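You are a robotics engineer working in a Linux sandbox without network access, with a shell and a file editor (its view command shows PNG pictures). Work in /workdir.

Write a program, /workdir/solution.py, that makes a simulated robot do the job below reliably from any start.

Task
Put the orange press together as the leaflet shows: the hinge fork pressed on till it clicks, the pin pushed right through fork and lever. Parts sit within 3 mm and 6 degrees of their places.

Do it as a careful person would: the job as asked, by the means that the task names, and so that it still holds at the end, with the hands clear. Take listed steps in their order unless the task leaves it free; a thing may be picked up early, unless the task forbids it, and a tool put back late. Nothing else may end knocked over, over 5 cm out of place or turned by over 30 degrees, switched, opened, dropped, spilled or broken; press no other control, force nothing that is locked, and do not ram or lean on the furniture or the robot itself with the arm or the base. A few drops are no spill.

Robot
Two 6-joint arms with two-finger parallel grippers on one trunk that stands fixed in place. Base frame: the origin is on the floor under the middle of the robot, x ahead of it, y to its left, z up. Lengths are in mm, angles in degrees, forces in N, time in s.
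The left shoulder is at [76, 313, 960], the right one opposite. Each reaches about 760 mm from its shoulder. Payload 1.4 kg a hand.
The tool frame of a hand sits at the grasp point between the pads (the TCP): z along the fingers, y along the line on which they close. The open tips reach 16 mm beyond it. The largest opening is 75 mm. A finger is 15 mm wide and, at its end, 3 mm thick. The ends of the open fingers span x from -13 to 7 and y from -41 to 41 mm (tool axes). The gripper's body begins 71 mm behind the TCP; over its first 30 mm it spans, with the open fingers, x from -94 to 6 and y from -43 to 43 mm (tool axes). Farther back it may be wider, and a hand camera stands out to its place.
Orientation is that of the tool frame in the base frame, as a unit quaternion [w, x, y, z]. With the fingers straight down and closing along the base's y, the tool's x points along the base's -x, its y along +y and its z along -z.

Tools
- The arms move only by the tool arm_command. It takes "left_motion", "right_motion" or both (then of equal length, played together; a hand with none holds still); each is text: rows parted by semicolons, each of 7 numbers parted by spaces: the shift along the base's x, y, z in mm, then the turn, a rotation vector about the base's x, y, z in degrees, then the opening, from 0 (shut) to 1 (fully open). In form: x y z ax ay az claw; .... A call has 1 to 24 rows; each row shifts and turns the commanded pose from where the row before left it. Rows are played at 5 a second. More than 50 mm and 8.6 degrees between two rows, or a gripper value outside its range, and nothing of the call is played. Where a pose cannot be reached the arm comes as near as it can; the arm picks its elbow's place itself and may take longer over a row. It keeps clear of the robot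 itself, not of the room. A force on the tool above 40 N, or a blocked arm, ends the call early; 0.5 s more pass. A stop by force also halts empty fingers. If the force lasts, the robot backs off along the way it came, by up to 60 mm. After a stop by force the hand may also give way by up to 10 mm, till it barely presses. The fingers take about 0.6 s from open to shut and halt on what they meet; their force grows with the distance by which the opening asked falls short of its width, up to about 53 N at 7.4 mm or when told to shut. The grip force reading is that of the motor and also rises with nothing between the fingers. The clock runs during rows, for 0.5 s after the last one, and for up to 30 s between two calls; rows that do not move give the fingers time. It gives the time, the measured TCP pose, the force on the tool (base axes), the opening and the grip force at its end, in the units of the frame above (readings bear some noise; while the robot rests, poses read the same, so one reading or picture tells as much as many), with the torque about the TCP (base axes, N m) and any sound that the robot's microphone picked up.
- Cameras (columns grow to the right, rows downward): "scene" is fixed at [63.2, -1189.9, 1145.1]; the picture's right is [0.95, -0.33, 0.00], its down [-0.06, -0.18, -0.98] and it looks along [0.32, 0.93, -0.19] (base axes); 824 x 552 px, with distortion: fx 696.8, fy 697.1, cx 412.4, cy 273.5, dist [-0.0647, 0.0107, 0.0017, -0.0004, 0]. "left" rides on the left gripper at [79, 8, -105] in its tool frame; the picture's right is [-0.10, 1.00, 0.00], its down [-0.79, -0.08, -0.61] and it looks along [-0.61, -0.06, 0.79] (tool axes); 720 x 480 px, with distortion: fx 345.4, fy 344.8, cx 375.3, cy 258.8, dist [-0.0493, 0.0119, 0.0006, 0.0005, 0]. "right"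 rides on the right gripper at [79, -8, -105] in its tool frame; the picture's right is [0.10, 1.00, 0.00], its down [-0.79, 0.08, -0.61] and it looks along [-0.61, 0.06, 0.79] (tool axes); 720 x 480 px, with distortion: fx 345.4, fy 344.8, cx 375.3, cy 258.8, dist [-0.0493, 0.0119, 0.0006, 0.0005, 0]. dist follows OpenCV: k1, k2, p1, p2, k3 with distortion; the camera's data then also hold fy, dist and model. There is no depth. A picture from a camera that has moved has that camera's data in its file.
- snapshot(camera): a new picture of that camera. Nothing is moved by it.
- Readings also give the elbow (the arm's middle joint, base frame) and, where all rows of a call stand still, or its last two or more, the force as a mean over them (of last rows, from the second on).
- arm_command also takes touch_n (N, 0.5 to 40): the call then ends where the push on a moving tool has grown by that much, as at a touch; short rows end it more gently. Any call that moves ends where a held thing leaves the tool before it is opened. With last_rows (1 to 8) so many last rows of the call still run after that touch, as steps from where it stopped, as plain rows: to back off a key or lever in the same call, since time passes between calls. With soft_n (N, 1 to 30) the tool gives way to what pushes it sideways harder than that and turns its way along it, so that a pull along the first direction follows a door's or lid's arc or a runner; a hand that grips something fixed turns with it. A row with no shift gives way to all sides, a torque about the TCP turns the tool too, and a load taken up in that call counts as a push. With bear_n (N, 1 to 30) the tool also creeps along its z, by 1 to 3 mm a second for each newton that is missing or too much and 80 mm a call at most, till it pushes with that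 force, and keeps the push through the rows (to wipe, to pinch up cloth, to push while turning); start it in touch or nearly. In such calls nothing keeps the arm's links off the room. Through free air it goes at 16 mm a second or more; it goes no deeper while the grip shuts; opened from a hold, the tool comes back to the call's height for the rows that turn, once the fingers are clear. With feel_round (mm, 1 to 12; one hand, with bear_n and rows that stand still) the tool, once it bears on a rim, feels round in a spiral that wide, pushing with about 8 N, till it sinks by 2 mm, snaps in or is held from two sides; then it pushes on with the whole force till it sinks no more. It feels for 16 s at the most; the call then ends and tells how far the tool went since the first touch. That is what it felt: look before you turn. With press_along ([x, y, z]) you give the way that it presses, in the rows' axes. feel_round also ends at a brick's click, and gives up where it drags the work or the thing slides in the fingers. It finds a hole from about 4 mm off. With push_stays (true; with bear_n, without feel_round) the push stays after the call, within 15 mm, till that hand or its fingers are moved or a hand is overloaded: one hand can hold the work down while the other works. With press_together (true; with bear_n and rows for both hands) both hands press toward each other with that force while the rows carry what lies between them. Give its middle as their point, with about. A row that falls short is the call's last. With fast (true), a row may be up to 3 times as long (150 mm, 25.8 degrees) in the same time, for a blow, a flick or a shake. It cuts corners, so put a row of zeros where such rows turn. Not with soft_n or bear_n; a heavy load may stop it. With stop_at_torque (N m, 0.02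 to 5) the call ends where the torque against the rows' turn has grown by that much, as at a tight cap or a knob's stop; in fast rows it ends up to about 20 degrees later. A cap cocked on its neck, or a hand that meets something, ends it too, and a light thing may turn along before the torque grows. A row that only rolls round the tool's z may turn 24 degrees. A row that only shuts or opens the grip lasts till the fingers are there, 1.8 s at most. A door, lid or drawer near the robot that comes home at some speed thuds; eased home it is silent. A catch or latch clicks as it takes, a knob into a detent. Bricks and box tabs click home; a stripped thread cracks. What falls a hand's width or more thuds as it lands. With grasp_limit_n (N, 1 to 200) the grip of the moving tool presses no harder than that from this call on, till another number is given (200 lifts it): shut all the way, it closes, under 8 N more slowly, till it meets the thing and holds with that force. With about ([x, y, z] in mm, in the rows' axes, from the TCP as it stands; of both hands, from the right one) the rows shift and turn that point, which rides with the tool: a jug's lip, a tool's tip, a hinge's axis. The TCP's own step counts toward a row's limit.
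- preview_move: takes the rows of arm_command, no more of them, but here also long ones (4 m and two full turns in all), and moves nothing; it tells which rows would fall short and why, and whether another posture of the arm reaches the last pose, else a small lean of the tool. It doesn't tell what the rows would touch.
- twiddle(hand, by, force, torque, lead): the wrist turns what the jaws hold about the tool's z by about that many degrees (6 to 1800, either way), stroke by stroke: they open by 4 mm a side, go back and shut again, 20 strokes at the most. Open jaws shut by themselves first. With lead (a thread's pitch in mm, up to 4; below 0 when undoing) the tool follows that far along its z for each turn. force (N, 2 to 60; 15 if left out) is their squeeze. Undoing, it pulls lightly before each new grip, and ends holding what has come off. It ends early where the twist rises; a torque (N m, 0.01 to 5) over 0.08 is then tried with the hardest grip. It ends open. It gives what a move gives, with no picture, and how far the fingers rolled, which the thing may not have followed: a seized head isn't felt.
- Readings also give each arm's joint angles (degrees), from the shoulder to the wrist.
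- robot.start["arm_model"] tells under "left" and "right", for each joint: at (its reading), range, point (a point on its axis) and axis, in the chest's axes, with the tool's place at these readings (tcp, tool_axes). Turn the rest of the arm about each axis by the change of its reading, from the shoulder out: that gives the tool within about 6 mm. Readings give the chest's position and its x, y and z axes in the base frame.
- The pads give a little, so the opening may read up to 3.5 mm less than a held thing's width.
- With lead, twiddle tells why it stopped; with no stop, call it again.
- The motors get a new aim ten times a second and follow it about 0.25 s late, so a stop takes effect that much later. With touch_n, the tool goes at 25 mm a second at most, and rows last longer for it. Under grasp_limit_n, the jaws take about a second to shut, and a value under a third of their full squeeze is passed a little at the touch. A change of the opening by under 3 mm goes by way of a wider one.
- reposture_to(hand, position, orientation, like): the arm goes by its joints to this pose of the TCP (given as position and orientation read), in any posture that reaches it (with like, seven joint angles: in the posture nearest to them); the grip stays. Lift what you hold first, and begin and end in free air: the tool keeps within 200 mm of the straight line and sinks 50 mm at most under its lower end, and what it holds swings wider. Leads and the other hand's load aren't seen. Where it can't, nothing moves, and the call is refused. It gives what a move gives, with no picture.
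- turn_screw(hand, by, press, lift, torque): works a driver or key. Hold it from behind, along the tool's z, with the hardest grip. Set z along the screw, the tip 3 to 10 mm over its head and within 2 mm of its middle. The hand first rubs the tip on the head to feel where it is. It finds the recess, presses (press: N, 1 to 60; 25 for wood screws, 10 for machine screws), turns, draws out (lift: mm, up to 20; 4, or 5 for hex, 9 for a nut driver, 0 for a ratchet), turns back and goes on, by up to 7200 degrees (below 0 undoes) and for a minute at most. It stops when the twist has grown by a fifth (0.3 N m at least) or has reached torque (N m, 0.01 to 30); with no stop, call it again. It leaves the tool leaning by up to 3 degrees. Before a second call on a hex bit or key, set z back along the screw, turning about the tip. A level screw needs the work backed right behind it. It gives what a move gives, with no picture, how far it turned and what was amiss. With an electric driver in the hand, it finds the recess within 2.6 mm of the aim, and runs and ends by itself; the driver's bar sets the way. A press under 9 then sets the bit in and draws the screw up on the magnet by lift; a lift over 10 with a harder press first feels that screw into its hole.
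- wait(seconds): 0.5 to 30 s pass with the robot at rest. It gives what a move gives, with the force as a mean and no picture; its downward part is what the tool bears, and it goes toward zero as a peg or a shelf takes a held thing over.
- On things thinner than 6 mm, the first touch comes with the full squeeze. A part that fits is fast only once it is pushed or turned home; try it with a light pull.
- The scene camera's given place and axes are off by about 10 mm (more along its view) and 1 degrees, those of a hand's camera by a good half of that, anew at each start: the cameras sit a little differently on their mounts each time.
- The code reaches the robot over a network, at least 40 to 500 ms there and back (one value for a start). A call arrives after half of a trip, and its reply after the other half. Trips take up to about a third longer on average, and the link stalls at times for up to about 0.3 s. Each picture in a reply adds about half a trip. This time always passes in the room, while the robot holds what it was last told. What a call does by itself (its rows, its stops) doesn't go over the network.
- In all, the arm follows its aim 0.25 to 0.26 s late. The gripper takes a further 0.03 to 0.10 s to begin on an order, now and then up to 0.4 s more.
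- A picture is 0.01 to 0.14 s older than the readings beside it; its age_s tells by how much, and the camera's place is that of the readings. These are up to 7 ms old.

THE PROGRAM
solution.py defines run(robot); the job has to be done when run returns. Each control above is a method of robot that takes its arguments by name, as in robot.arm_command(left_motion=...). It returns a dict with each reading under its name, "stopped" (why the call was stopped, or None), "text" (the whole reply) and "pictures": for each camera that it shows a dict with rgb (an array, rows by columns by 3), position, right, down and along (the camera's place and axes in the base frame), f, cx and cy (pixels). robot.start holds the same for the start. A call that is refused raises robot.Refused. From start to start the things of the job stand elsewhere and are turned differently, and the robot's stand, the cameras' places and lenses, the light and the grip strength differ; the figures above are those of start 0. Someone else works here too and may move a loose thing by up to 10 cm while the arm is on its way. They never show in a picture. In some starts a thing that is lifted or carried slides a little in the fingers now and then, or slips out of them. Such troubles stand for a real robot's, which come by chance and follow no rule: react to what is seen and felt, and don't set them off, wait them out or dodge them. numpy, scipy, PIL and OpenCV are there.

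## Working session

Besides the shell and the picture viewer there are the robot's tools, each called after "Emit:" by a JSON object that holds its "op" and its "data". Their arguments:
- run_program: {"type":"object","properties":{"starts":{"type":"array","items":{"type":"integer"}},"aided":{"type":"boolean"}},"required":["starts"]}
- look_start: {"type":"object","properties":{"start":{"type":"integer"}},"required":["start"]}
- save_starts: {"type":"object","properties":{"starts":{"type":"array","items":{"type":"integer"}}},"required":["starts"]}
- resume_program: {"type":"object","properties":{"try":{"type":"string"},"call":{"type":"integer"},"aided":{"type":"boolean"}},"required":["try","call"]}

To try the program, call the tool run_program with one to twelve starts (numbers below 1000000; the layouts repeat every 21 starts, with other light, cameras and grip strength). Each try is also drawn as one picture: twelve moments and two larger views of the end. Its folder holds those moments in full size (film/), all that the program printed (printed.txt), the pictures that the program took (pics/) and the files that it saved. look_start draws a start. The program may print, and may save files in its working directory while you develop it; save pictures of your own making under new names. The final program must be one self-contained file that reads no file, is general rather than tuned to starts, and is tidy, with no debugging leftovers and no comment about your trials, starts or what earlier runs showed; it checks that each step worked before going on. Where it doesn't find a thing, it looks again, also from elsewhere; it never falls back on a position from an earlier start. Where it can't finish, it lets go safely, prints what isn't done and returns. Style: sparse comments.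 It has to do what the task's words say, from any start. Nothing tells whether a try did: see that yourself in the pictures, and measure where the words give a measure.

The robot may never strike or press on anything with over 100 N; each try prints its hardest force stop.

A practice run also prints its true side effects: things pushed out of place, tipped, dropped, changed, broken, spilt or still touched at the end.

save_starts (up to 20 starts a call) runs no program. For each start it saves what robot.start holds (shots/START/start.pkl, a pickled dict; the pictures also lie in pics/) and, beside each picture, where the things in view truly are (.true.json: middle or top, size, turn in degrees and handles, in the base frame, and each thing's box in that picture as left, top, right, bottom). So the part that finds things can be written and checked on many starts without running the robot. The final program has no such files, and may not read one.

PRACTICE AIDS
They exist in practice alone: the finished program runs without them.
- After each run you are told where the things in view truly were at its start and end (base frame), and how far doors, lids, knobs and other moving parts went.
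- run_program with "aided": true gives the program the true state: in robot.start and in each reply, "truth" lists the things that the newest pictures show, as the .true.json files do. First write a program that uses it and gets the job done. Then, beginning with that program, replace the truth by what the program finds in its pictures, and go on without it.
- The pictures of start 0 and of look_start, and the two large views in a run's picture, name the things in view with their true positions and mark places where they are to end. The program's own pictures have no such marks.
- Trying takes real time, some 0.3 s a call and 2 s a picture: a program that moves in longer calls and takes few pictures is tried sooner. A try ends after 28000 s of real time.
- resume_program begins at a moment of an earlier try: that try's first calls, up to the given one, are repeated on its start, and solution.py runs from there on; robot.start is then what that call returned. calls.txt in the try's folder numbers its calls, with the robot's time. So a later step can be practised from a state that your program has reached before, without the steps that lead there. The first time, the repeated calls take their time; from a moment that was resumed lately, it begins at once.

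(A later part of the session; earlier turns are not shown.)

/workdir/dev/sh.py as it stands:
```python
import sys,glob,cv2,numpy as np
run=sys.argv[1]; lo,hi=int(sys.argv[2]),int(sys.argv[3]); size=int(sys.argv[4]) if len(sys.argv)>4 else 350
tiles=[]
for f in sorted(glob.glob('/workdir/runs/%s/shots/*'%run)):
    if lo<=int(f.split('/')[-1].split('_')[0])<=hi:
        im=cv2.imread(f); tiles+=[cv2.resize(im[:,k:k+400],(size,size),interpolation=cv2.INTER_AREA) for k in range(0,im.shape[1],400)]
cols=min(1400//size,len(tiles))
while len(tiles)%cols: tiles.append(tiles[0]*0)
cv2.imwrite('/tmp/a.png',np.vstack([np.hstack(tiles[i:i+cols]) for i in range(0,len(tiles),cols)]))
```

Emit:
{"op": "run_program", "data": {"starts": [0,1,2,3,4,5]}}

```text
start 0: the program ran to its end; ended at 646 s after 284 calls; force stops 0; side effects: none; picture: runs/026_start0/film.png
truly, at the start (base frame, mm): column sleeve middle [463.0, -29.0, 777.0], turned 88.0 degrees; ring bracket middle [611.0, -234.0, 757.0], turned -114.0 degrees; juice funnel middle [645.0, 300.0, 771.0], turned -90.0 degrees; cone strainer middle [516.0, 305.0, 765.0], turned -76.0 degrees; press lever middle [536.0, 178.0, 774.0], turned -174.0 degrees; hinge pin middle [476.0, 25.0, 749.0], turned -105.0 degrees; hinge fork middle [470.0, -136.0, 768.0], turned 4.0 degrees; clay griddle middle [490.0, -480.0, 755.0], turned -70.0 degrees; banana leaf tamale middle [290.0, 766.0, 760.0], turned 2.0 degrees; corn husk tamale middle [360.0, 766.0, 760.0], turned 1.0 degrees; banana leaf tamale middle [428.0, 766.0, 760.0], turned 2.0 degrees; corn husk tamale middle [500.0, 766.0, 760.0], turned -1.0 degrees; brazier base middle [541.0, -685.0, 799.0], turned -90.0 degrees; tamale tray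 middle [395.0, 830.0, 746.0], turned 0.0 degrees
truly, at the end (base frame, mm): column sleeve middle [615.0, -61.0, 793.0], turned 91.0 degrees; ring bracket middle [615.0, -4.0, 846.0], turned -90.0 degrees; juice funnel middle [615.0, 20.0, 835.0], turned -62.0 degrees; cone strainer middle [614.0, 16.0, 877.0], turned -110.0 degrees; press lever middle [536.0, 178.0, 774.0], turned -174.0 degrees; hinge pin middle [476.0, 25.0, 749.0], turned -105.0 degrees; hinge fork middle [470.0, -136.0, 768.0], turned 4.0 degrees; clay griddle middle [490.0, -480.0, 755.0], turned -70.0 degrees; banana leaf tamale middle [290.0, 766.0, 760.0], turned 2.0 degrees; corn husk tamale middle [360.0, 766.0, 760.0], turned 1.0 degrees; brazier base middle [541.0, -685.0, 799.0], turned -90.0 degrees; banana leaf tamale middle [428.0, 766.0, 760.0], turned 2.0 degrees; pot frame middle [675.0, -460.0, 750.0], turned -90.0 degrees; corn husk tamale middle [500.0, 766.0, 760.0], turned -1.0 degrees
STUCK the strainer cannot be reached
cpu 180 missing ['strainer', 'fork', 'lever', 'pin']

start 1: the program ran to its end; ended at 389 s after 153 calls; force stops 0; side effects: none; picture: runs/026_start1/film.png
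truly, at the start (base frame, mm): column sleeve middle [254.0, -203.0, 777.0], turned 14.0 degrees; ring bracket middle [468.0, -287.0, 757.0], turned -135.0 degrees; juice funnel middle [622.0, 306.0, 771.0], turned 6.0 degrees; cone strainer middle [316.0, 342.0, 765.0], turned -29.0 degrees; press lever middle [388.0, 176.0, 774.0], turned 162.0 degrees; hinge pin middle [279.0, -75.0, 749.0], turned 5.0 degrees; hinge fork middle [265.0, -349.0, 768.0], turned 167.0 degrees; orange press base middle [465.0, -48.0, 812.0], turned -90.0 degrees; orange press leaflet middle [699.0, 26.0, 873.0], turned -89.0 degrees; clay griddle middle [340.0, -530.0, 755.0], turned -70.0 degrees
truly, at the end (base frame, mm): ring bracket middle [468.0, -287.0, 757.0], turned -135.0 degrees; juice funnel middle [622.0, 306.0, 771.0], turned 6.0 degrees; cone strainer middle [316.0, 342.0, 765.0], turned -29.0 degrees; press lever middle [388.0, 176.0, 774.0], turned 162.0 degrees; hinge pin middle [279.0, -75.0, 749.0], turned 5.0 degrees; hinge fork middle [265.0, -349.0, 768.0], turned 167.0 degrees; clay griddle middle [340.0, -530.0, 755.0], turned -70.0 degrees; pot frame middle [525.0, -510.0, 750.0], turned -90.0 degrees; brazier base middle [391.0, -735.0, 799.0], turned -90.0 degrees
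STUCK the sleeve cannot be reached
cpu 133 missing ['sleeve', 'ring', 'funnel', 'strainer', 'fork', 'lever', 'pin']

start 2: the program ran to its end; ended at 485 s after 249 calls; force stops 0; side effects: none; picture: runs/026_start2/film.png
truly, at the start (base frame, mm): column sleeve middle [468.0, -69.0, 777.0], turned 153.0 degrees; ring bracket middle [584.0, -239.0, 757.0], turned 166.0 degrees; juice funnel middle [690.0, 259.0, 771.0], turned 174.0 degrees; cone strainer middle [477.0, 318.0, 765.0], turned -19.0 degrees; press lever middle [447.0, 126.0, 774.0], turned 179.0 degrees; hinge pin middle [433.0, -142.0, 749.0], turned 18.0 degrees; hinge fork middle [420.0, -221.0, 768.0], turned 73.0 degrees; clay griddle middle [440.0, -530.0, 755.0], turned -70.0 degrees; banana leaf tamale middle [240.0, 716.0, 760.0], turned 2.0 degrees; corn husk tamale middle [310.0, 716.0, 760.0], turned 1.0 degrees; banana leaf tamale middle [378.0, 716.0, 760.0], turned 2.0 degrees; corn husk tamale middle [450.0, 716.0, 760.0], turned -1.0 degrees; tamale tray middle [345.0, 780.0, 746.0], turned 0.0 degrees; brazier base middle [491.0, -735.0, 799.0], turned -90.0 degrees; pot frame middle [625.0, -510.0, 750.0], turned -90.0 degrees; banana leaf tamale middle [313.0, 846.0, 760.0], turned -2.0 degrees
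truly, at the end (base frame, mm): column sleeve middle [565.0, -111.0, 793.0], turned -180.0 degrees; ring bracket middle [565.0, -54.0, 846.0], turned -90.0 degrees; juice funnel middle [565.0, -30.0, 835.0], turned 157.0 degrees; cone strainer middle [657.0, 145.0, 762.0], turned -68.0 degrees; press lever middle [447.0, 126.0, 774.0], turned 179.0 degrees; hinge pin middle [433.0, -142.0, 749.0], turned 18.0 degrees; hinge fork middle [420.0, -221.0, 768.0], turned 73.0 degrees; clay griddle middle [440.0, -530.0, 755.0], turned -70.0 degrees; corn husk tamale middle [310.0, 716.0, 760.0], turned 1.0 degrees; banana leaf tamale middle [240.0, 716.0, 760.0], turned 2.0 degrees; banana leaf tamale middle [378.0, 716.0, 760.0], turned 2.0 degrees; pot frame middle [625.0, -510.0, 750.0], turned -90.0 degrees; brazier base middle [491.0, -735.0, 799.0], turned -90.0 degrees; tamale tray middle [345.0, 780.0, 746.0], turned 0.0 degrees
STUCK the strainer cannot be reached
cpu 61 missing ['strainer', 'fork', 'lever', 'pin']

start 3: the program ran to its end; ended at 187 s after 76 calls; force stops 0; side effects: none; picture: runs/026_start3/film.png
truly, at the start (base frame, mm): column sleeve middle [259.0, -310.0, 777.0], turned -25.0 degrees; ring bracket middle [516.0, -273.0, 757.0], turned 62.0 degrees; juice funnel middle [511.0, 321.0, 771.0], turned 84.0 degrees; cone strainer middle [303.0, 331.0, 765.0], turned 103.0 degrees; press lever middle [362.0, 117.0, 774.0], turned -177.0 degrees; hinge pin middle [299.0, -136.0, 749.0], turned -93.0 degrees; hinge fork middle [336.0, -272.0, 768.0], turned -142.0 degrees; orange press base middle [465.0, -48.0, 812.0], turned -90.0 degrees; clay griddle middle [340.0, -530.0, 755.0], turned -70.0 degrees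; orange press leaflet middle [694.0, 75.0, 873.0], turned -90.0 degrees; pot frame middle [525.0, -510.0, 750.0], turned -90.0 degrees
truly, at the end (base frame, mm): column sleeve middle [321.0, -227.0, 753.0], turned 118.0 degrees; ring bracket middle [516.0, -273.0, 757.0], turned 62.0 degrees; juice funnel middle [511.0, 321.0, 771.0], turned 84.0 degrees; cone strainer middle [303.0, 331.0, 765.0], turned 103.0 degrees; press lever middle [362.0, 117.0, 774.0], turned -177.0 degrees; hinge pin middle [299.0, -136.0, 749.0], turned -93.0 degrees; hinge fork middle [336.0, -272.0, 768.0], turned -142.0 degrees; clay griddle middle [340.0, -530.0, 755.0], turned -70.0 degrees; pot frame middle [525.0, -510.0, 750.0], turned -90.0 degrees; brazier base middle [391.0, -735.0, 799.0], turned -90.0 degrees
STUCK the sleeve cannot be reached
cpu 37 missing ['sleeve', 'ring', 'funnel', 'strainer', 'fork', 'lever', 'pin']

start 4: the program ran to its end; ended at 1358 s after 661 calls; force stops 0; side effects: op bracket was dropped, not set down; op pin was dropped, not set down; picture: runs/026_start4/film.png
truly, at the start (base frame, mm): column sleeve middle [344.0, -228.0, 777.0], turned -133.0 degrees; ring bracket middle [717.0, -207.0, 757.0], turned -47.0 degrees; juice funnel middle [573.0, 373.0, 771.0], turned 165.0 degrees; cone strainer middle [438.0, 373.0, 765.0], turned -95.0 degrees; press lever middle [470.0, 235.0, 774.0], turned 178.0 degrees; hinge pin middle [443.0, -114.0, 749.0], turned 174.0 degrees; hinge fork middle [446.0, -249.0, 768.0], turned 67.0 degrees; clay griddle middle [440.0, -430.0, 755.0], turned -70.0 degrees; brazier base middle [491.0, -635.0, 799.0], turned -90.0 degrees; banana leaf tamale middle [240.0,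 816.0, 760.0], turned 2.0 degrees; corn husk tamale middle [310.0, 816.0, 760.0], turned 1.0 degrees; pot frame middle [625.0, -410.0, 750.0], turned -90.0 degrees; banana leaf tamale middle [378.0, 816.0, 760.0], turned 2.0 degrees
truly, at the end (base frame, mm): column sleeve middle [565.0, -10.0, 793.0], turned -92.0 degrees; ring bracket middle [565.0, 46.0, 846.0], turned -90.0 degrees; juice funnel middle [564.0, 70.0, 835.0], turned 131.0 degrees; cone strainer middle [563.0, 70.0, 866.0], turned -83.0 degrees; press lever middle [564.0, 81.0, 895.0], turned -90.0 degrees; hinge pin middle [556.0, -10.0, 907.0], turned -92.0 degrees; hinge fork middle [565.0, -13.0, 894.0], turned -90.0 degrees; clay griddle middle [440.0, -430.0, 755.0], turned -70.0 degrees; brazier base middle [491.0, -635.0, 799.0], turned -90.0 degrees; pot frame middle [625.0, -410.0, 750.0], turned -90.0 degrees; corn husk tamale middle [310.0, 816.0, 760.0], turned 1.0 degrees
done
cpu 320 missing []

start 5: the program ran to its end; ended at 195 s after 80 calls; force stops 0; side effects: none; picture: runs/026_start5/film.png
truly, at the start (base frame, mm): column sleeve middle [380.0, -131.0, 777.0], turned -165.0 degrees; ring bracket middle [593.0, -295.0, 757.0], turned 114.0 degrees; juice funnel middle [665.0, 327.0, 771.0], turned -37.0 degrees; cone strainer middle [414.0, 269.0, 765.0], turned -69.0 degrees; press lever middle [508.0, 154.0, 774.0], turned -179.0 degrees; hinge pin middle [435.0, -95.0, 749.0], turned 174.0 degrees; hinge fork middle [421.0, -284.0, 768.0], turned -178.0 degrees; clay griddle middle [440.0, -530.0, 755.0], turned -70.0 degrees; orange press base middle [565.0, -48.0, 812.0], turned -90.0 degrees; brazier base middle [491.0, -735.0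, 799.0], turned -90.0 degrees; pot frame middle [625.0, -510.0, 750.0], turned -90.0 degrees
truly, at the end (base frame, mm): column sleeve middle [663.0, -98.0, 753.0], turned -6.0 degrees; ring bracket middle [593.0, -295.0, 757.0], turned 114.0 degrees; juice funnel middle [665.0, 327.0, 771.0], turned -37.0 degrees; cone strainer middle [414.0, 269.0, 765.0], turned -69.0 degrees; press lever middle [508.0, 154.0, 774.0], turned -179.0 degrees; hinge pin middle [435.0, -95.0, 749.0], turned 174.0 degrees; hinge fork middle [421.0, -284.0, 768.0], turned -178.0 degrees; clay griddle middle [440.0, -530.0, 755.0], turned -70.0 degrees; pot frame middle [625.0, -510.0, 750.0], turned -90.0 degrees; brazier base middle [491.0, -735.0, 799.0], turned -90.0 degrees
STUCK the sleeve cannot be reached
cpu 31 missing ['sleeve', 'ring', 'funnel', 'strainer', 'fork', 'lever', 'pin']
```

```bash
cd /workdir/dev; for s in 0 1 2 3 5; do echo "== $s"; grep -A9 DROPPED ../runs/026_start$s/log.txt | grep -v 'seat?' | tail -8 | cut -c1-170; done; echo == 4;  grep -E 'DROPPED|seek|leg|on press|UNSURE|put|blocked' ../runs/026_start4/log.txt | cut -c1-190
cat > tend.py <<'EOF'
import sys,glob,cv2,numpy as np
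ims=[]
for r in sys.argv[1:]:
    r,*k=r.split(':')
    fs=sorted((f for f in glob.glob('/workdir/runs/%s/pics/*.png'%r) if 'scene' not in f),key=lambda f:int(f.split('/')[-1].split('_')[0]))
    im=cv2.resize(cv2.imread(fs[int(k[0]) if k else -1])[::-1,::-1],(600,400),interpolation=cv2.INTER_AREA); cv2.putText(im,r,(5,390),0,.6,(255,0,0),2); ims.append(im)
while len(ims)%3: ims.append(ims[0]*0)
cv2.imwrite('/tmp/a.png',np.vstack([np.hstack(ims[i:i+3]) for i in range(0,len(ims),3)]))
EOF
python tend.py 026_start0 026_start1 026_start2 026_start3 026_start5
```

```text
== 0
[211 358s] on press strainer 0.40 [-0.4 -2.2  5.  -0.2  1.4  0.2]
[211 358s] on press strainer 0.47 [-0.1  0.3  8.6  0.4 -1.4 -0.5]
[211 358s] on press strainer 0.51 [-0.   1.5 11.5 -0.4 -0.  -0. ]
[211 358s] on press strainer 0.35 [ 2.  -0.4 41.8 -2.2 -3.4 -0.2]
[211 358s] on press strainer 0.51 [ 0.4 -4.   9.4  2.8 -0.7  0. ]
[211 358s] on press strainer 0.57 [ 1.8  1.5 10.2 14.7 -1.9 -3.6]
[211 358s] on press strainer 0.48 [  0.9   2.9  15.9  -2.  -10.6  -5.1]
[211 358s] on press strainer 0.55 [ 0.4  0.6 11.1 12.7 -1.3 -2.2]
== 1
[61 133s] seek sleeve 0.43 (array([ 211.4, -259.2,  753.4]), array([ 1., -0., -0.]))
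[63 139s] seek sleeve 0.34 (array([ 206.3, -243.8,  732. ]), array([ 1. ,  0.2, -0. ]))
[65 148s] seek sleeve 0.33 (array([ 206.8, -262.4,  734.4]), array([ 1. ,  0.1, -0. ]))
[67 156s] seek sleeve 0.34 (array([ 204. , -268.5,  753.3]), array([ 1.,  0., -0.]))
[69 164s] seek sleeve 0.18 (array([ 443.9, -329.3,  753.3]), array([1., 0., 0.]))
[71 169s] seek sleeve 0.28 (array([ 781.4, -271.8,  753.3]), array([ 1., -0., -0.]))
[73 174s] seek sleeve 0.27 (array([ 779.7, -232.1,  753.3]), array([1., 0., 0.]))
[75 178s] seek sleeve 0.66 (array([200.8, 158.3, 753.6]), array([ 1.,  0., -0.]))
== 2
[239 450s] on press strainer 0.47 [-0.1 -0.1  6.9 -1.5 -1.6  0.3]
[239 450s] on press strainer 0.43 [ 0.1  0.5  7.2 -2.1 -0.7 -0.1]
[239 450s] on press strainer 0.39 [-1.1  0.7 10.5  2.2  2.7  0.2]
[239 450s] on press strainer 0.28 [ 0.3  0.8 60.8 -1.8  0.2 -0.6]
[239 450s] on press strainer 0.46 [-2.5  1.8  8.1 -7.2  0.5 -1.3]
[239 450s] on press strainer 0.44 [-0.3  0.6  7.6 -2.6 -0.3 -1.4]
[239 450s] on press strainer 0.35 [ -7.3  12.3  50.3   0.8 -10.8   0. ]
[239 450s] on press strainer 0.47 [-1.   4.3 -8.6 -3.7  7.7  1.6]
== 3
[65 152s] on press sleeve 0.03 [-0.4 -0.4  8.2  0.1 -0.9 -0. ]
[65 152s] on press sleeve 0.04 [-0.7 -0.4 16.3  0.3 -0.2 -0. ]
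[65 152s] on press sleeve 0.05 [-26.  -19.8 155.2  -4.1  -0.    4.6]
[65 152s] on press sleeve 0.03 [ 1.  -4.2  9.1  2.1 -2.3  6.7]
[65 152s] on press sleeve 0.05 [-3.8 -3.8  1.5 -4.  -1.  -0.8]
[65 152s] on press sleeve 0.25 [-47.5 -31.3 165.4  -9.4  10.3   6.3]
[65 152s] on press sleeve 0.03 [-0.8 -5.3  0.7 -0.1 -2.   3.3]
[65 152s] on press sleeve 0.04 [ 1.9 -3.3  0.2  3.6  1.2  4.8]
== 5
[62 152s] on press sleeve 0.04 [ 1.3  0.6  3.3  0.  -0.4 -0.2]
[62 152s] on press sleeve 0.09 [-0.5  0.2 51.9 -1.1 -0.6 -0. ]
[62 152s] on press sleeve 0.08 [ -1.2   2.6 136.5   0.1   0.6  -0.3]
[62 152s] on press sleeve 0.05 [-7.   3.4 12.  -3.5 -1.7 -1.2]
[62 152s] on press sleeve 0.05 [-7.   4.1  6.6 -5.7 -2.6  2.4]
[62 152s] on press sleeve 0.11 [ -3.3  -4.5 133.9   8.7   1.   -4.7]
[62 152s] on press sleeve 0.07 [-7.7  4.5 22.4 -2.  -0.7 -0.1]
[62 152s] on press sleeve 0.06 [-7.4  3.7 11.2 -0.4 -0.3 -3.8]
== 4
[44 106s] leg sleeve right hops 1 cost 3.1 grasp [ 0.   3.7 58. ] [ 1. -0.  0.] [-0.  -0.6 -0.8] 0.0 0.0 None
[108 214s] leg ring right hops 2 cost 11.9 grasp [-65.3 -42.1  17.4] [-0.5  0.9  0. ] [ 0.6  0.3 -0.8] 0.0 0.0 None
[127 248s] leg ring right hops 1 cost 2.7 grasp [ 0.  -3.7 32. ] [-1. -0. -0.] [ 0.   0.6 -0.8] 0.0 0.0 None
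[139 267s] DROPPED ring [593.1  -4.3 963.1]
[143 275s] on press ring 0.08 [ 0.9  0.6  0.4 -0.2 -1.6 -0.4]
[143 275s] on press ring 0.09 [ 1.3 -1.   3.2  0.3  0.6  0.7]
[143 275s] on press ring 0.10 [ 0.6 -0.6  7.4  0.5  0.9  0.8]
[143 275s] on press ring 0.05 [ 40.7 -51.5 113.9   1.2  -1.6   7.1]
[143 275s] on press ring 0.11 [-7.6 -6.2 23.9 -8.4 -7.3  8.8]
[143 275s] on press ring 0.13 [ -5.4 -14.4  14.2  -2.7   1.1   7.9]
[143 275s] on press ring 0.05 [ 46.4 -51.  107.5   0.2   0.5  -0.8]
[143 275s] on press ring 0.12 [-20.6 -13.    2.7   7.2  -4.1  -1.7]
[143 275s] on press ring 0.12 [-7.  -8.2 10.2  5.1  2.1  8.8]
[143 275s] on press ring 0.05 [ 48.2 -47.5 107.4   4.   -2.9   9.6]
[146 287s] seek ring 0.84 (array([627.8, -42.8, 766.9]), array([-0.1, -0.2,  1. ]))
[146 287s] leg ring right hops 1 cost 2.9 grasp [ 0.  -4.7 31.3] [-1. -0. -0.] [ 0.   0.8 -0.6] 0.0 0.0 None
[157 319s] DROPPED ring [629.  -46.1 803.2]
[161 328s] on press ring 0.08 [ 0.7  0.5 -0.4 -0.1  0.3 -0.6]
[161 328s] on press ring 0.09 [ 0.   0.9 16.   0.   0.9 -0.1]
[161 328s] on press ring 0.09 [-0.  -0.  19.7 -0.2 -0.3 -1.1]
[161 328s] on press ring 0.09 [ 55.1 -90.7 -48.5   6.5  14.   -8. ]
[161 328s] on press ring 0.13 [ -5.7  10.7 -26.7   7.9   0.5   8.2]
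[161 328s] on press ring 0.13 [-13.7  10.5 -16.5  -0.6  -3.9  -1.1]
[161 328s] on press ring 0.48 [ 47.6 -92.4 -75.7   1.9  13.4  -5.9]
[161 328s] on press ring 0.14 [-18.9   8.4 -15.5  -1.9  14.    1.5]
[161 328s] on press ring 0.11 [ 2.8  1.3 17.1 -4.9  2.8 -3.2]
[161 328s] on press ring 0.49 [ 37.  -89.2 -73.2   1.1  15.4 -15.5]
[163 337s] seek ring 0.83 (array([621.4, -48.1, 766.2]), array([-0.1, -0.2,  1. ]))
[163 337s] leg ring right hops 1 cost 2.5 grasp [ 0.  -3.7 32. ] [-1. -0. -0.] [ 0.   0.6 -0.8] 0.0 0.0 None
[221 425s] leg funnel left hops 1 cost 0.5 grasp [-10.   44.3  59.7] [-0.2  1.   0. ] [ 0.5  0.1 -0.9] 0.0 0.0 None
[236 453s] DROPPED funnel [567.5  70.2 897.7]
[240 462s] on press funnel 0.38 [-1.3  0.8  0.5  0.8  0.1 -1.2]
[240 462s] on press funnel 0.32 [-1.  -0.  12.8  0.4  0.4  0.8]
[240 462s] on press funnel 0.36 [-1.2  0.3 16.2 -0.4  0.5 -1.4]
[240 462s] on press funnel 0.28 [ 4.3 -1.5 61.8 -1.4 -0.2 -1. ]
[240 462s] on press funnel 0.38 [-0.7  1.1  1.4  1.2 -0.9  2.8]
[240 462s] on press funnel 0.35 [ 15.    4.3   8.7   4.9 -17.3  -6. ]
[240 462s] on press funnel 0.35 [ 5.9 -4.6 57.5 -3.3  3.5  7.4]
[240 462s] on press funnel 0.37 [ 1.7  1.7  3.1  1.6 -4.2  1.6]
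[240 462s] on press funnel 0.32 [ 4.5  2.2  2.6  2.3 -7.4 -2.8]
[240 462s] on press funnel 0.33 [ 5.8 -7.1 56.8 -7.1  2.  -0.5]
[242 470s] seek funnel 0.39 (array([620.4,  50.2, 771. ]), array([-0., -0., -1.]))
[245 487s] seek funnel 0.38 (array([300.8, 151.2, 787. ]), array([ 1.,  0., -0.]))
[247 499s] seek funnel 0.47 (array([588.6, -81.2, 777.7]), array([ 1. ,  0.1, -0. ]))
[250 513s] seek funnel 0.47 (array([588.6, -81.2, 777.7]), array([ 1. ,  0.1, -0. ]))
[252 526s] seek funnel 0.42 (array([695.7, 305.6, 786.6]), array([ 1., -0.,  0.]))
[254 537s] seek funnel 0.47 (array([671. , -22.6, 770.3]), array([ 0.6, -0. ,  0.8]))
[256 547s] seek funnel 0.57 (array([716.6, 151.4, 775. ]), array([1., 0., 0.]))
[258 558s] seek funnel 0.37 (array([837.4, 478.1, 771. ]), array([-0.,  0.,  1.]))
[261 569s] seek funnel 0.48 (array([ 646.4, -157.8,  770.3]), array([0.6, 0. , 0.8]))
[263 576s] seek funnel 0.55 (array([ 614. , -219.4,  786.9]), array([0. , 0.3, 1. ]))
[263 576s] leg funnel right hops 1 cost 1.2 grasp [32.2 32.2 58.6] [0.8 0.6 0. ] [ 0.5 -0.6 -0.6] 0.0 0.0 None
[269 596s] seek funnel 0.49 (array([ 686.8, -513.6,  770.3]), array([ 0.6, -0. ,  0.8]))
[271 604s] seek funnel 0.46 (array([ 726.8, -495.9,  770.3]), array([0.6, 0. , 0.8]))
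[274 615s] seek funnel 0.46 (array([ 755.6, -521.5,  770.9]), array([ 0.,  0., -1.]))
[276 625s] seek funnel 0.46 (array([ 755.7, -520.1,  770.9]), array([ 0.,  0., -1.]))
[278 637s] seek funnel 0.45 (array([515.6, -34. , 770.5]), array([0.6, 0. , 0.8]))
[280 649s] seek funnel 0.39 (array([509.5, -28.8, 771. ]), array([ 0., -0.,  1.]))
[282 658s] seek funnel 0.45 (array([638.4, 172.4, 787. ]), array([ 1., -0., -0.]))
[284 668s] seek funnel 0.66 (array([448.7,  67.1, 770.1]), array([ 0.7, -0. ,  0.7]))
[284 668s] leg funnel left hops 1 cost 1.6 grasp [11.8 44.  58.6] [-0.2 -1.   0. ] [-0.8  0.1 -0.6] 0.0 0.0 None
[291 692s] seek funnel 0.42 (array([605.8, -82.3, 770.3]), array([0.6, 0. , 0.8]))
[293 699s] seek funnel 0.69 (array([447.6,  61.9, 775.9]), array([ 0.7, -0. ,  0.7]))
[293 699s] leg funnel right hops 1 cost 2.0 grasp [ 37.3 -26.2  58.6] [ 0.8 -0.6  0. ] [-0.5 -0.6 -0.6] 3.0 0.0 None
[338 772s] leg strainer left hops 1 cost 0.8 grasp [-3.2  3.8 37.5] [0.8 0.6 0. ] [ 0.3 -0.4 -0.9] 0.0 0.0 None
[372 830s] leg fork right hops 2 cost 7.9 grasp [ 1.  0. 33.] [0. 1. 0.] [ 0.  0. -1.] 0.0 0.0 None
[392 869s] leg fork right hops 1 cost 3.0 grasp [ 3.  -3.1 26.2] [-1. -0. -0.] [ 0.   0.6 -0.8] 0.0 0.0 None
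[433 934s] leg lever left hops 1 cost 3.6 grasp [-142.3   -1.8   63.1] [-0.  -1.  -0.3] [-0.   0.3 -1. ] 0.0 0.0 None
[448 963s] DROPPED lever [489.1 107.4 944.9]
[453 974s] on press lever 0.11 [ 0.6  0.9 -1.6  0.6 -0.3 -0.1]
[453 974s] on press lever 0.12 [ 0.4  1.6  3.5  0.7 -0.2 -0.3]
[453 974s] on press lever 0.11 [-1.4 -0.3  7.3 -0.   1.  -1.3]
[453 974s] on press lever 0.14 [-0.7 -0.6 18.9 -1.8 -1.1 -1. ]
[453 974s] on press lever 0.06 [-129.3   41.3   52.9   -2.     7.3  -34.9]
[453 974s] on press lever 0.13 [-4.5 -0.7 -0.3  1.4  3.1  4.1]
[453 974s] on press lever 0.12 [ 6.  -7.6 -7.9  0.6 -2.7  7.7]
[453 974s] on press lever 0.08 [-115.4   30.1   57.    -9.3    2.7  -30.5]
[453 974s] on press lever 0.10 [ 3.1 -8.  -7.9 -0.1 -0.1  5.7]
[453 974s] on press lever 0.11 [-5.1 -3.9 -0.3 -5.   5.8  5.6]
[453 974s] on press lever 0.08 [-117.2   38.2   42.5   -1.6    8.1  -28.8]
[455 982s] seek lever 0.80 (array([399.2, 186.4, 763.4]), array([-0. ,  0.9, -0.5]))
[455 982s] leg lever left hops 3 cost 21.0 grasp [-146.1    4.8   53.8] [0.  0.5 0.9] [ 0.5 -0.7  0.4] 0.0 3.0 ('HANDOVER', array([405.3, -73.8, 909.9]), array([-62.4,   0. ,  60.8]), False)
[494 1064s] leg lever left hops 1 cost 2.5 grasp [-143.9   -1.7   62.8] [0.  1.  0.3] [ 0.5  0.2 -0.9] 0.0 0.0 None
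[554 1164s] leg pin left hops 1 cost 2.6 grasp [  0.  -19.3   8.4] [-1.  0.  0.] [ 0.   0.6 -0.8] 0.0 0.8 None
[569 1193s] DROPPED pin [509.  -10.8 911.6]
[573 1202s] on press pin 0.04 [-0.6 -0.1 -0.2 -0.   0.4  0.2]
[573 1202s] on press pin 0.04 [-4.3  0.2 -0.2 -0.   0.1 -0.1]
[573 1202s] on press pin 0.07 [-12.   -0.6   0.3  -0.2  -0.4   0.5]
[573 1202s] on press pin 0.12 [-44.   -1.7   3.   -0.6   0.4  -0.4]
[573 1202s] on press pin 0.08 [  3.3 -10.8  -4.   -2.8  -4.    1. ]
[573 1202s] on press pin 0.13 [20.4 -3.5 13.   7.4 -0.2  1.5]
[573 1202s] on press pin 0.12 [-51.5 -16.2  -0.1  -4.    6.    4.8]
[573 1202s] on press pin 0.07 [  2.3 -10.4  -4.6  -3.5   1.    3.3]
[573 1202s] on press pin 0.15 [20.8 -3.6 11.1 -1.   0.3 10. ]
[573 1202s] on press pin 0.15 [-45.  -15.6 -10.   -3.5   3.7   5. ]
[575 1209s] seek pin 0.90 (array([480.2, -12.6, 768.5]), array([ 0.,  1., -0.]))
[575 1209s] leg pin right hops 2 cost 9.8 grasp [ 0.  -6.2  7.2] [-1.  0.  0.] [ 0.  -0.6 -0.8] 0.0 0.0 None
[603 1257s] leg pin left hops 1 cost 2.6 grasp [  0.  -19.3   8.4] [-1.  0.  0.] [ 0.   0.6 -0.8] 0.0 0.8 None
```

View /tmp/a.png

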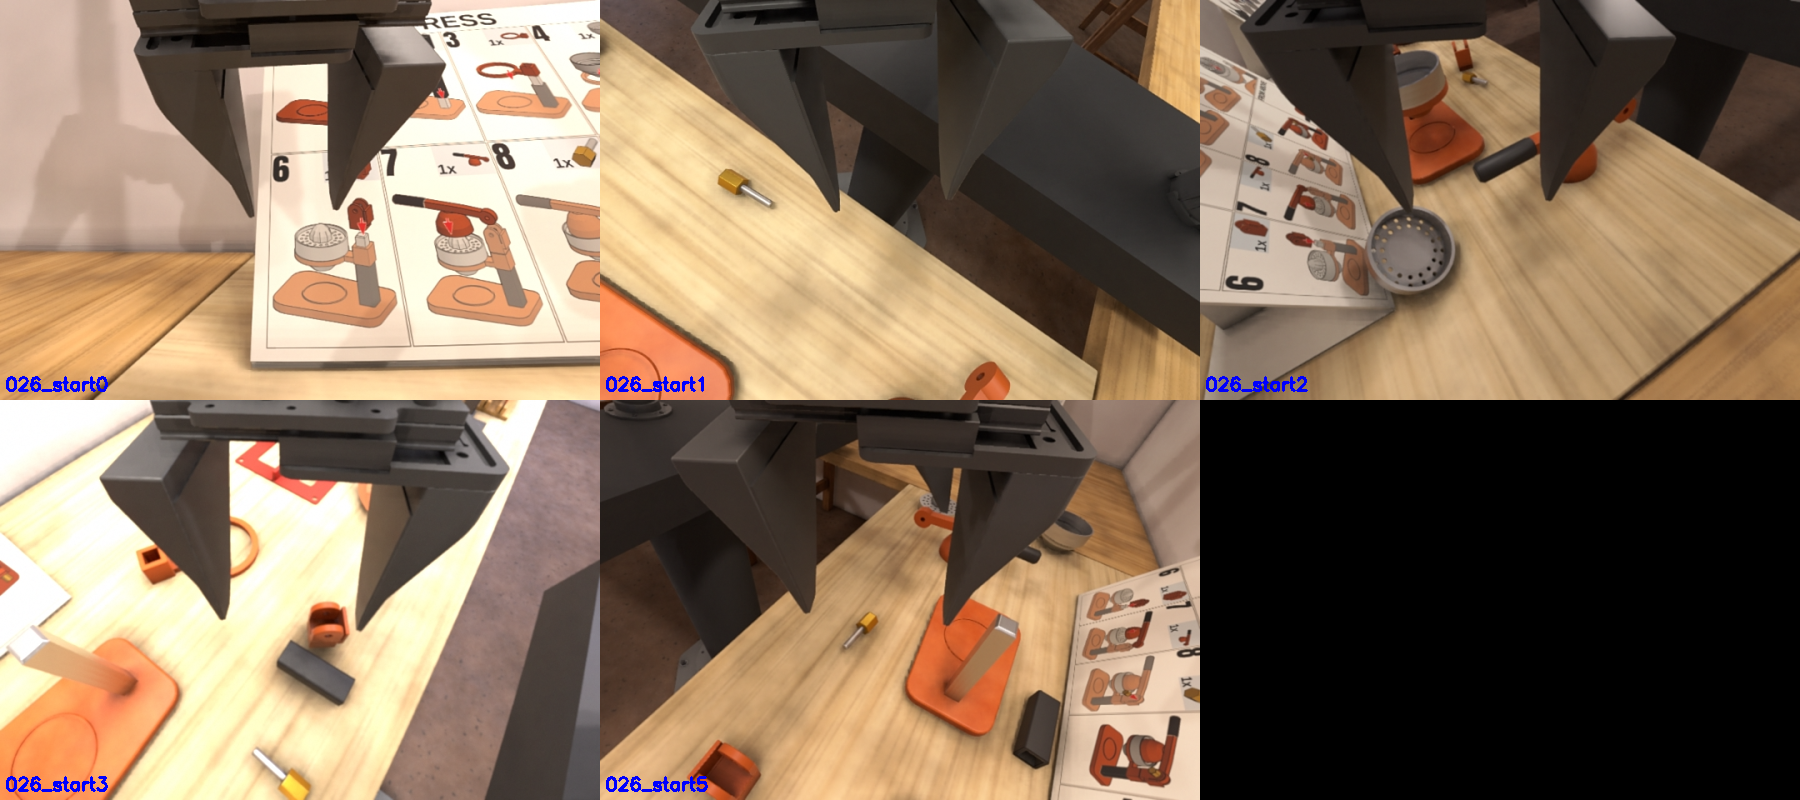

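```bash
cd /workdir/dev; grep -A200 DROPPED ../runs/026_start0/log.txt | grep -v 'on press' | tail -32 | cut -c1-150; ls ../runs/026_start0/pics | tail -42 | grep png | tr '\n' ' '; ls ../runs/026_start4/pics | grep png | sed -n '60,100p' | tr '\n' ' '; python sh.py 026_start0 211 222 300
```

```text
[230 428s] leg strainer right hops 2 cost 17.7 grasp [ 38.2 -18.3   9.5] [0. 0. 1.] [-0.6  0.8  0. ] 0.8 3.0 None
[233 444s] respot strainer 0.23 [-14.6  11.3  -0.9   0.7   0.3   3.5]
[233 444s]   search 0.43 [-34.  -45.1  -0.2  54.6  -9.2  -9.7]
[236 452s] seek strainer 0.48 (array([ 770.9, -584.2,  762.3]), array([ 0.6, -0. , -0.8]))
[238 459s] seek strainer 0.47 (array([ 772.1, -570.8,  783. ]), array([ 1.,  0., -0.]))
[240 468s] seek strainer 0.46 (array([ 775.8, -574.3,  762.1]), array([ 0.6, -0. , -0.8]))
[242 479s] seek strainer 0.42 (array([904.5,  13.9, 754.5]), array([-0. , -0.7, -0.7]))
[244 487s] seek strainer 0.53 (array([ 340.7, -169.2,  783.1]), array([ 1.,  0., -0.]))
[244 487s] seat? strainer -58.2 [-207.5  273.8    0. ] 90.0
[244 487s] leg strainer right hops 1 cost 4.9 grasp [ 7.8 -4.5 35.9] [-0.5 -0.9  0. ] [-0.7  0.4 -0.6] 3.0 0.0 None
[247 498s] respot strainer 0.20 [ 1.3  1.2  0.3  0.3 -0.1 -0.5]
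[247 498s]   search 0.31 [ 150.1 -110.2   -1.   -49.3  -36.5   99.5]
[250 505s] seek strainer 0.28 (array([ 628.8, -250.8,  761.8]), array([ 0.6, -0. , -0.8]))
[252 510s] seek strainer 0.22 (array([ 642.2, -257.5,  761.8]), array([ 0.6,  0. , -0.8]))
[254 518s] seek strainer 0.24 (array([ 650.8, -248.5,  761.7]), array([ 0.6, -0. , -0.8]))
[256 525s] seek strainer 0.20 (array([ 650.7, -253.3,  761.8]), array([ 0.6, -0. , -0.8]))
[258 532s] seek strainer 0.50 (array([662.8, 117. , 761.7]), array([ 0.6, -0. , -0.8]))
[260 539s] seek strainer 0.38 (array([ 820.8, -124.3,  783. ]), array([ 1.,  0., -0.]))
[262 544s] seek strainer 0.51 (array([719. ,  94.2, 790.2]), array([-0.5, -0.1,  0.9]))
[264 551s] seek strainer 0.66 (array([673.4,  43.9, 747.3]), array([ 0.5,  0.3, -0.8]))
[264 551s] seat? strainer -73.4 [ 37.  -75.3   0. ] 144.9
[270 580s] seek strainer 0.56 (array([622. , 174.6, 782.9]), array([ 1.,  0., -0.]))
[270 580s] seat? strainer -58.4 [192.4  -6.9   0. ] 90.0
[272 590s] seek strainer 0.39 (array([781.7, 284.4, 782.9]), array([ 1.,  0., -0.]))
[275 600s] seek strainer 0.36 (array([652.5,  66.7, 789.9]), array([0.9, 0.3, 0.2]))
[277 608s] seek strainer 0.45 (array([764.2, 123.1, 761.9]), array([ 0.6, -0. , -0.8]))
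[279 618s] seek strainer 0.56 (array([763.2, 301.2, 783. ]), array([ 1.,  0., -0.]))
[279 618s] seat? strainer -58.2 [ 272.7 -150.8    0. ] 90.0
[279 618s] leg strainer left hops 2 cost 12.3 grasp [ 12.9 -39.5   9.5] [0. 0. 1.] [-0.6  0.8  0. ] 3.0 0.0 None
[282 636s] respot strainer 0.39 [-30.7  -6.   -0.7   0.3   0.   -7. ]
[282 636s]   search 0.63 [ 36.4  43.5  -0.9   7.8 -75.2 148.6]
[283 639s] seat? strainer -59.2 [ 317.1 -186.2    0. ] 143.5
274_right.png 276_right.png 279_right.png 281_right.png 284_right.png 288_right.png 290_right.png 292_right.png 294_right.png 297_left.png 299_right.png 301_left.png 303_left.png 306_left.png 308_right.png 310_left.png 312_left.png 315_left.png 318_left.png 320_left.png 324_left.png 200_right.png 206_right.png 209_right.png 212_right.png 214_right.png 218_right.png 219_left.png 223_right.png 224_left.png 231_right.png 232_left.png 235_right.png 236_left.png 237_right.png 238_right.png 239_left.png 242_right.png 243_left.png 248_right.png 249_left.png 251_right.png 252_left.png 257_right.png 258_left.png 261_left.png 267_left.png 270_left.png 276_left.png 278_right.png 280_left.png 284_left.png 286_left.png 290_left.png 292_left.png 294_left.png 297_left.png 299_left.png 302_left.png 305_left.png 308_right.png 311_right.png 
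```

View /tmp/a.png

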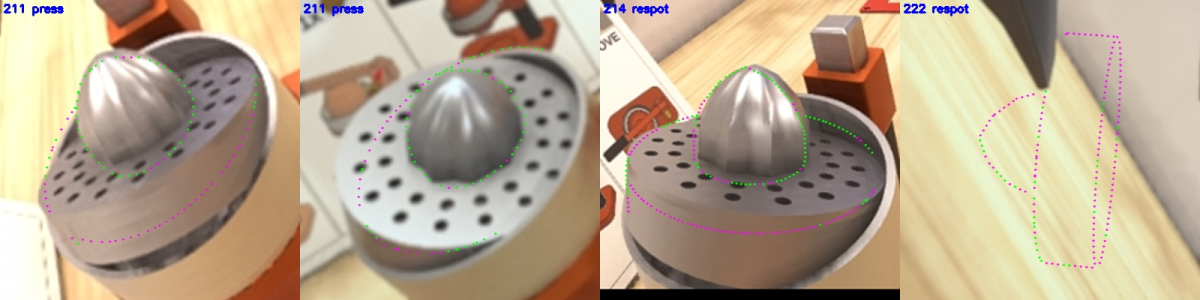

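```bash
cd /workdir/dev; ls; wc -l src/*; cat build.py; cat x7.py
```

```text
a_geo.py
adopt.py
b_mesh.py
brief.py
build.py
c_vision.py
crops.py
dbg.py
e1.py
e2.py
e3.py
e4.py
ed.py
expl_head.py
kin.py
lg.py
lib.py
lint.py
old
p1.py
p10.py
p2.py
p3.py
p4.py
p5.py
p6.py
p7.py
p8.py
p9.py
partfit.py
partfit2.py
pm.py
refit.py
refit_shapes.py
res.py
sag.py
sh.py
shapefit.py
sol.py
src
st.py
t1.py
t10.py
t11.py
t12.py
t13.py
t14.py
t15.py
t16.py
t17.py
t2.py
t20.py
t21.py
t22.py
t3.py
t4.py
t5.py
t6.py
t7.py
t8.py
t9.py
tend.py
tfall.py
tfind.py
tplan.py
trest.py
wrap.py
x1.py
x2.py
x3.py
x4.py
x5.py
x6.py
x7.py
   100 src/a_geo.py
    95 src/b_mesh.py
   222 src/c_kit.py
   338 src/d_vision.py
   298 src/e_arm.py
   237 src/f_plan.py
   118 src/g_find.py
   164 src/h_room.py
   298 src/i_parts.py
   273 src/j_job.py
  2143 total
"""python build.py [final | NAME=VALUE ...]: joins src/*.py into sol.py (library) and ../solution.py."""
import glob, sys, os
os.chdir(os.path.dirname(os.path.abspath(__file__)))
text = ''.join(open(f).read() for f in sorted(glob.glob('src/*.py')))
open('sol.py', 'w').write(text)
args = sys.argv[1:]
if args == ['final']:
    text = ''.join(l for l in text.splitlines(True) if not l.rstrip().endswith('# dev'))
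    open('../solution.py', 'w').write(text)
elif args and args != ['lib']:
    extra = [a for a in args if a.endswith('.py')]
    head = '\n\n' + open('dbg.py').read() + '\n' + open('wrap.py').read() + '\n'
    open('../solution.py', 'w').write(text + head + ''.join(a + '\n' for a in args if '=' in a) + ''.join(open(f).read() for f in extra))
print(len(text.splitlines()), 'lines')
# recovery drill: the gripper is opened somewhere along a carry
DRILL = {'armed': None, 'count': {}, 'rng': None}
DRILL_P = dict(sleeve=.5, ring=.6, funnel=.6, strainer=.6, fork=.6, lever=.8, pin=.8)
_carry = Bench.carry
def _carry2(self, arm, T):
    if DRILL['rng'] is None: DRILL['rng'] = np.random.default_rng(int(abs(self.base.T[0, 3]) * 1e6) % 99991)
    name = next(n for n, b in self.parts.items() if b is arm.load)
    if name not in DRILL['count'] and T[2, 3] > 800:
        DRILL['count'][name] = 1
        if DRILL['rng'].uniform() < DRILL_P[name]: DRILL['armed'] = arm.side
    try: return _carry(self, arm, T)
    finally: DRILL['armed'] = None
Bench.carry = _carry2
def _arm_command(s, **kw):
    call = Tap.__getattr__(s, 'arm_command'); side = DRILL['armed']; key = '%s_motion' % side
    if side is None or key not in kw or kw[key].count(';') < 3: return call(**kw)
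    rows = [r.split() for r in kw[key].split(';')]; k = max(int(DRILL['rng'].uniform(.3, 1) * len(rows)) - 1, 1)
    rows = rows[:k + 2]
    for r in rows[k:]: r[6] = '0.85'
    DRILL['armed'] = None
    call(**{key: ';'.join(' '.join(r) for r in rows)}); log('DRILL', k, len(rows))
    r = dict(call(**{key: '0 0 0 0 0 0 0.85'})); r['stopped'] = 'the held thing left the tool'
    getattr(JOB.arms[side == 'right'], 'opening'); JOB.arms[side == 'right'].opening = 64.
    return r
Tap.arm_command = _arm_command
```

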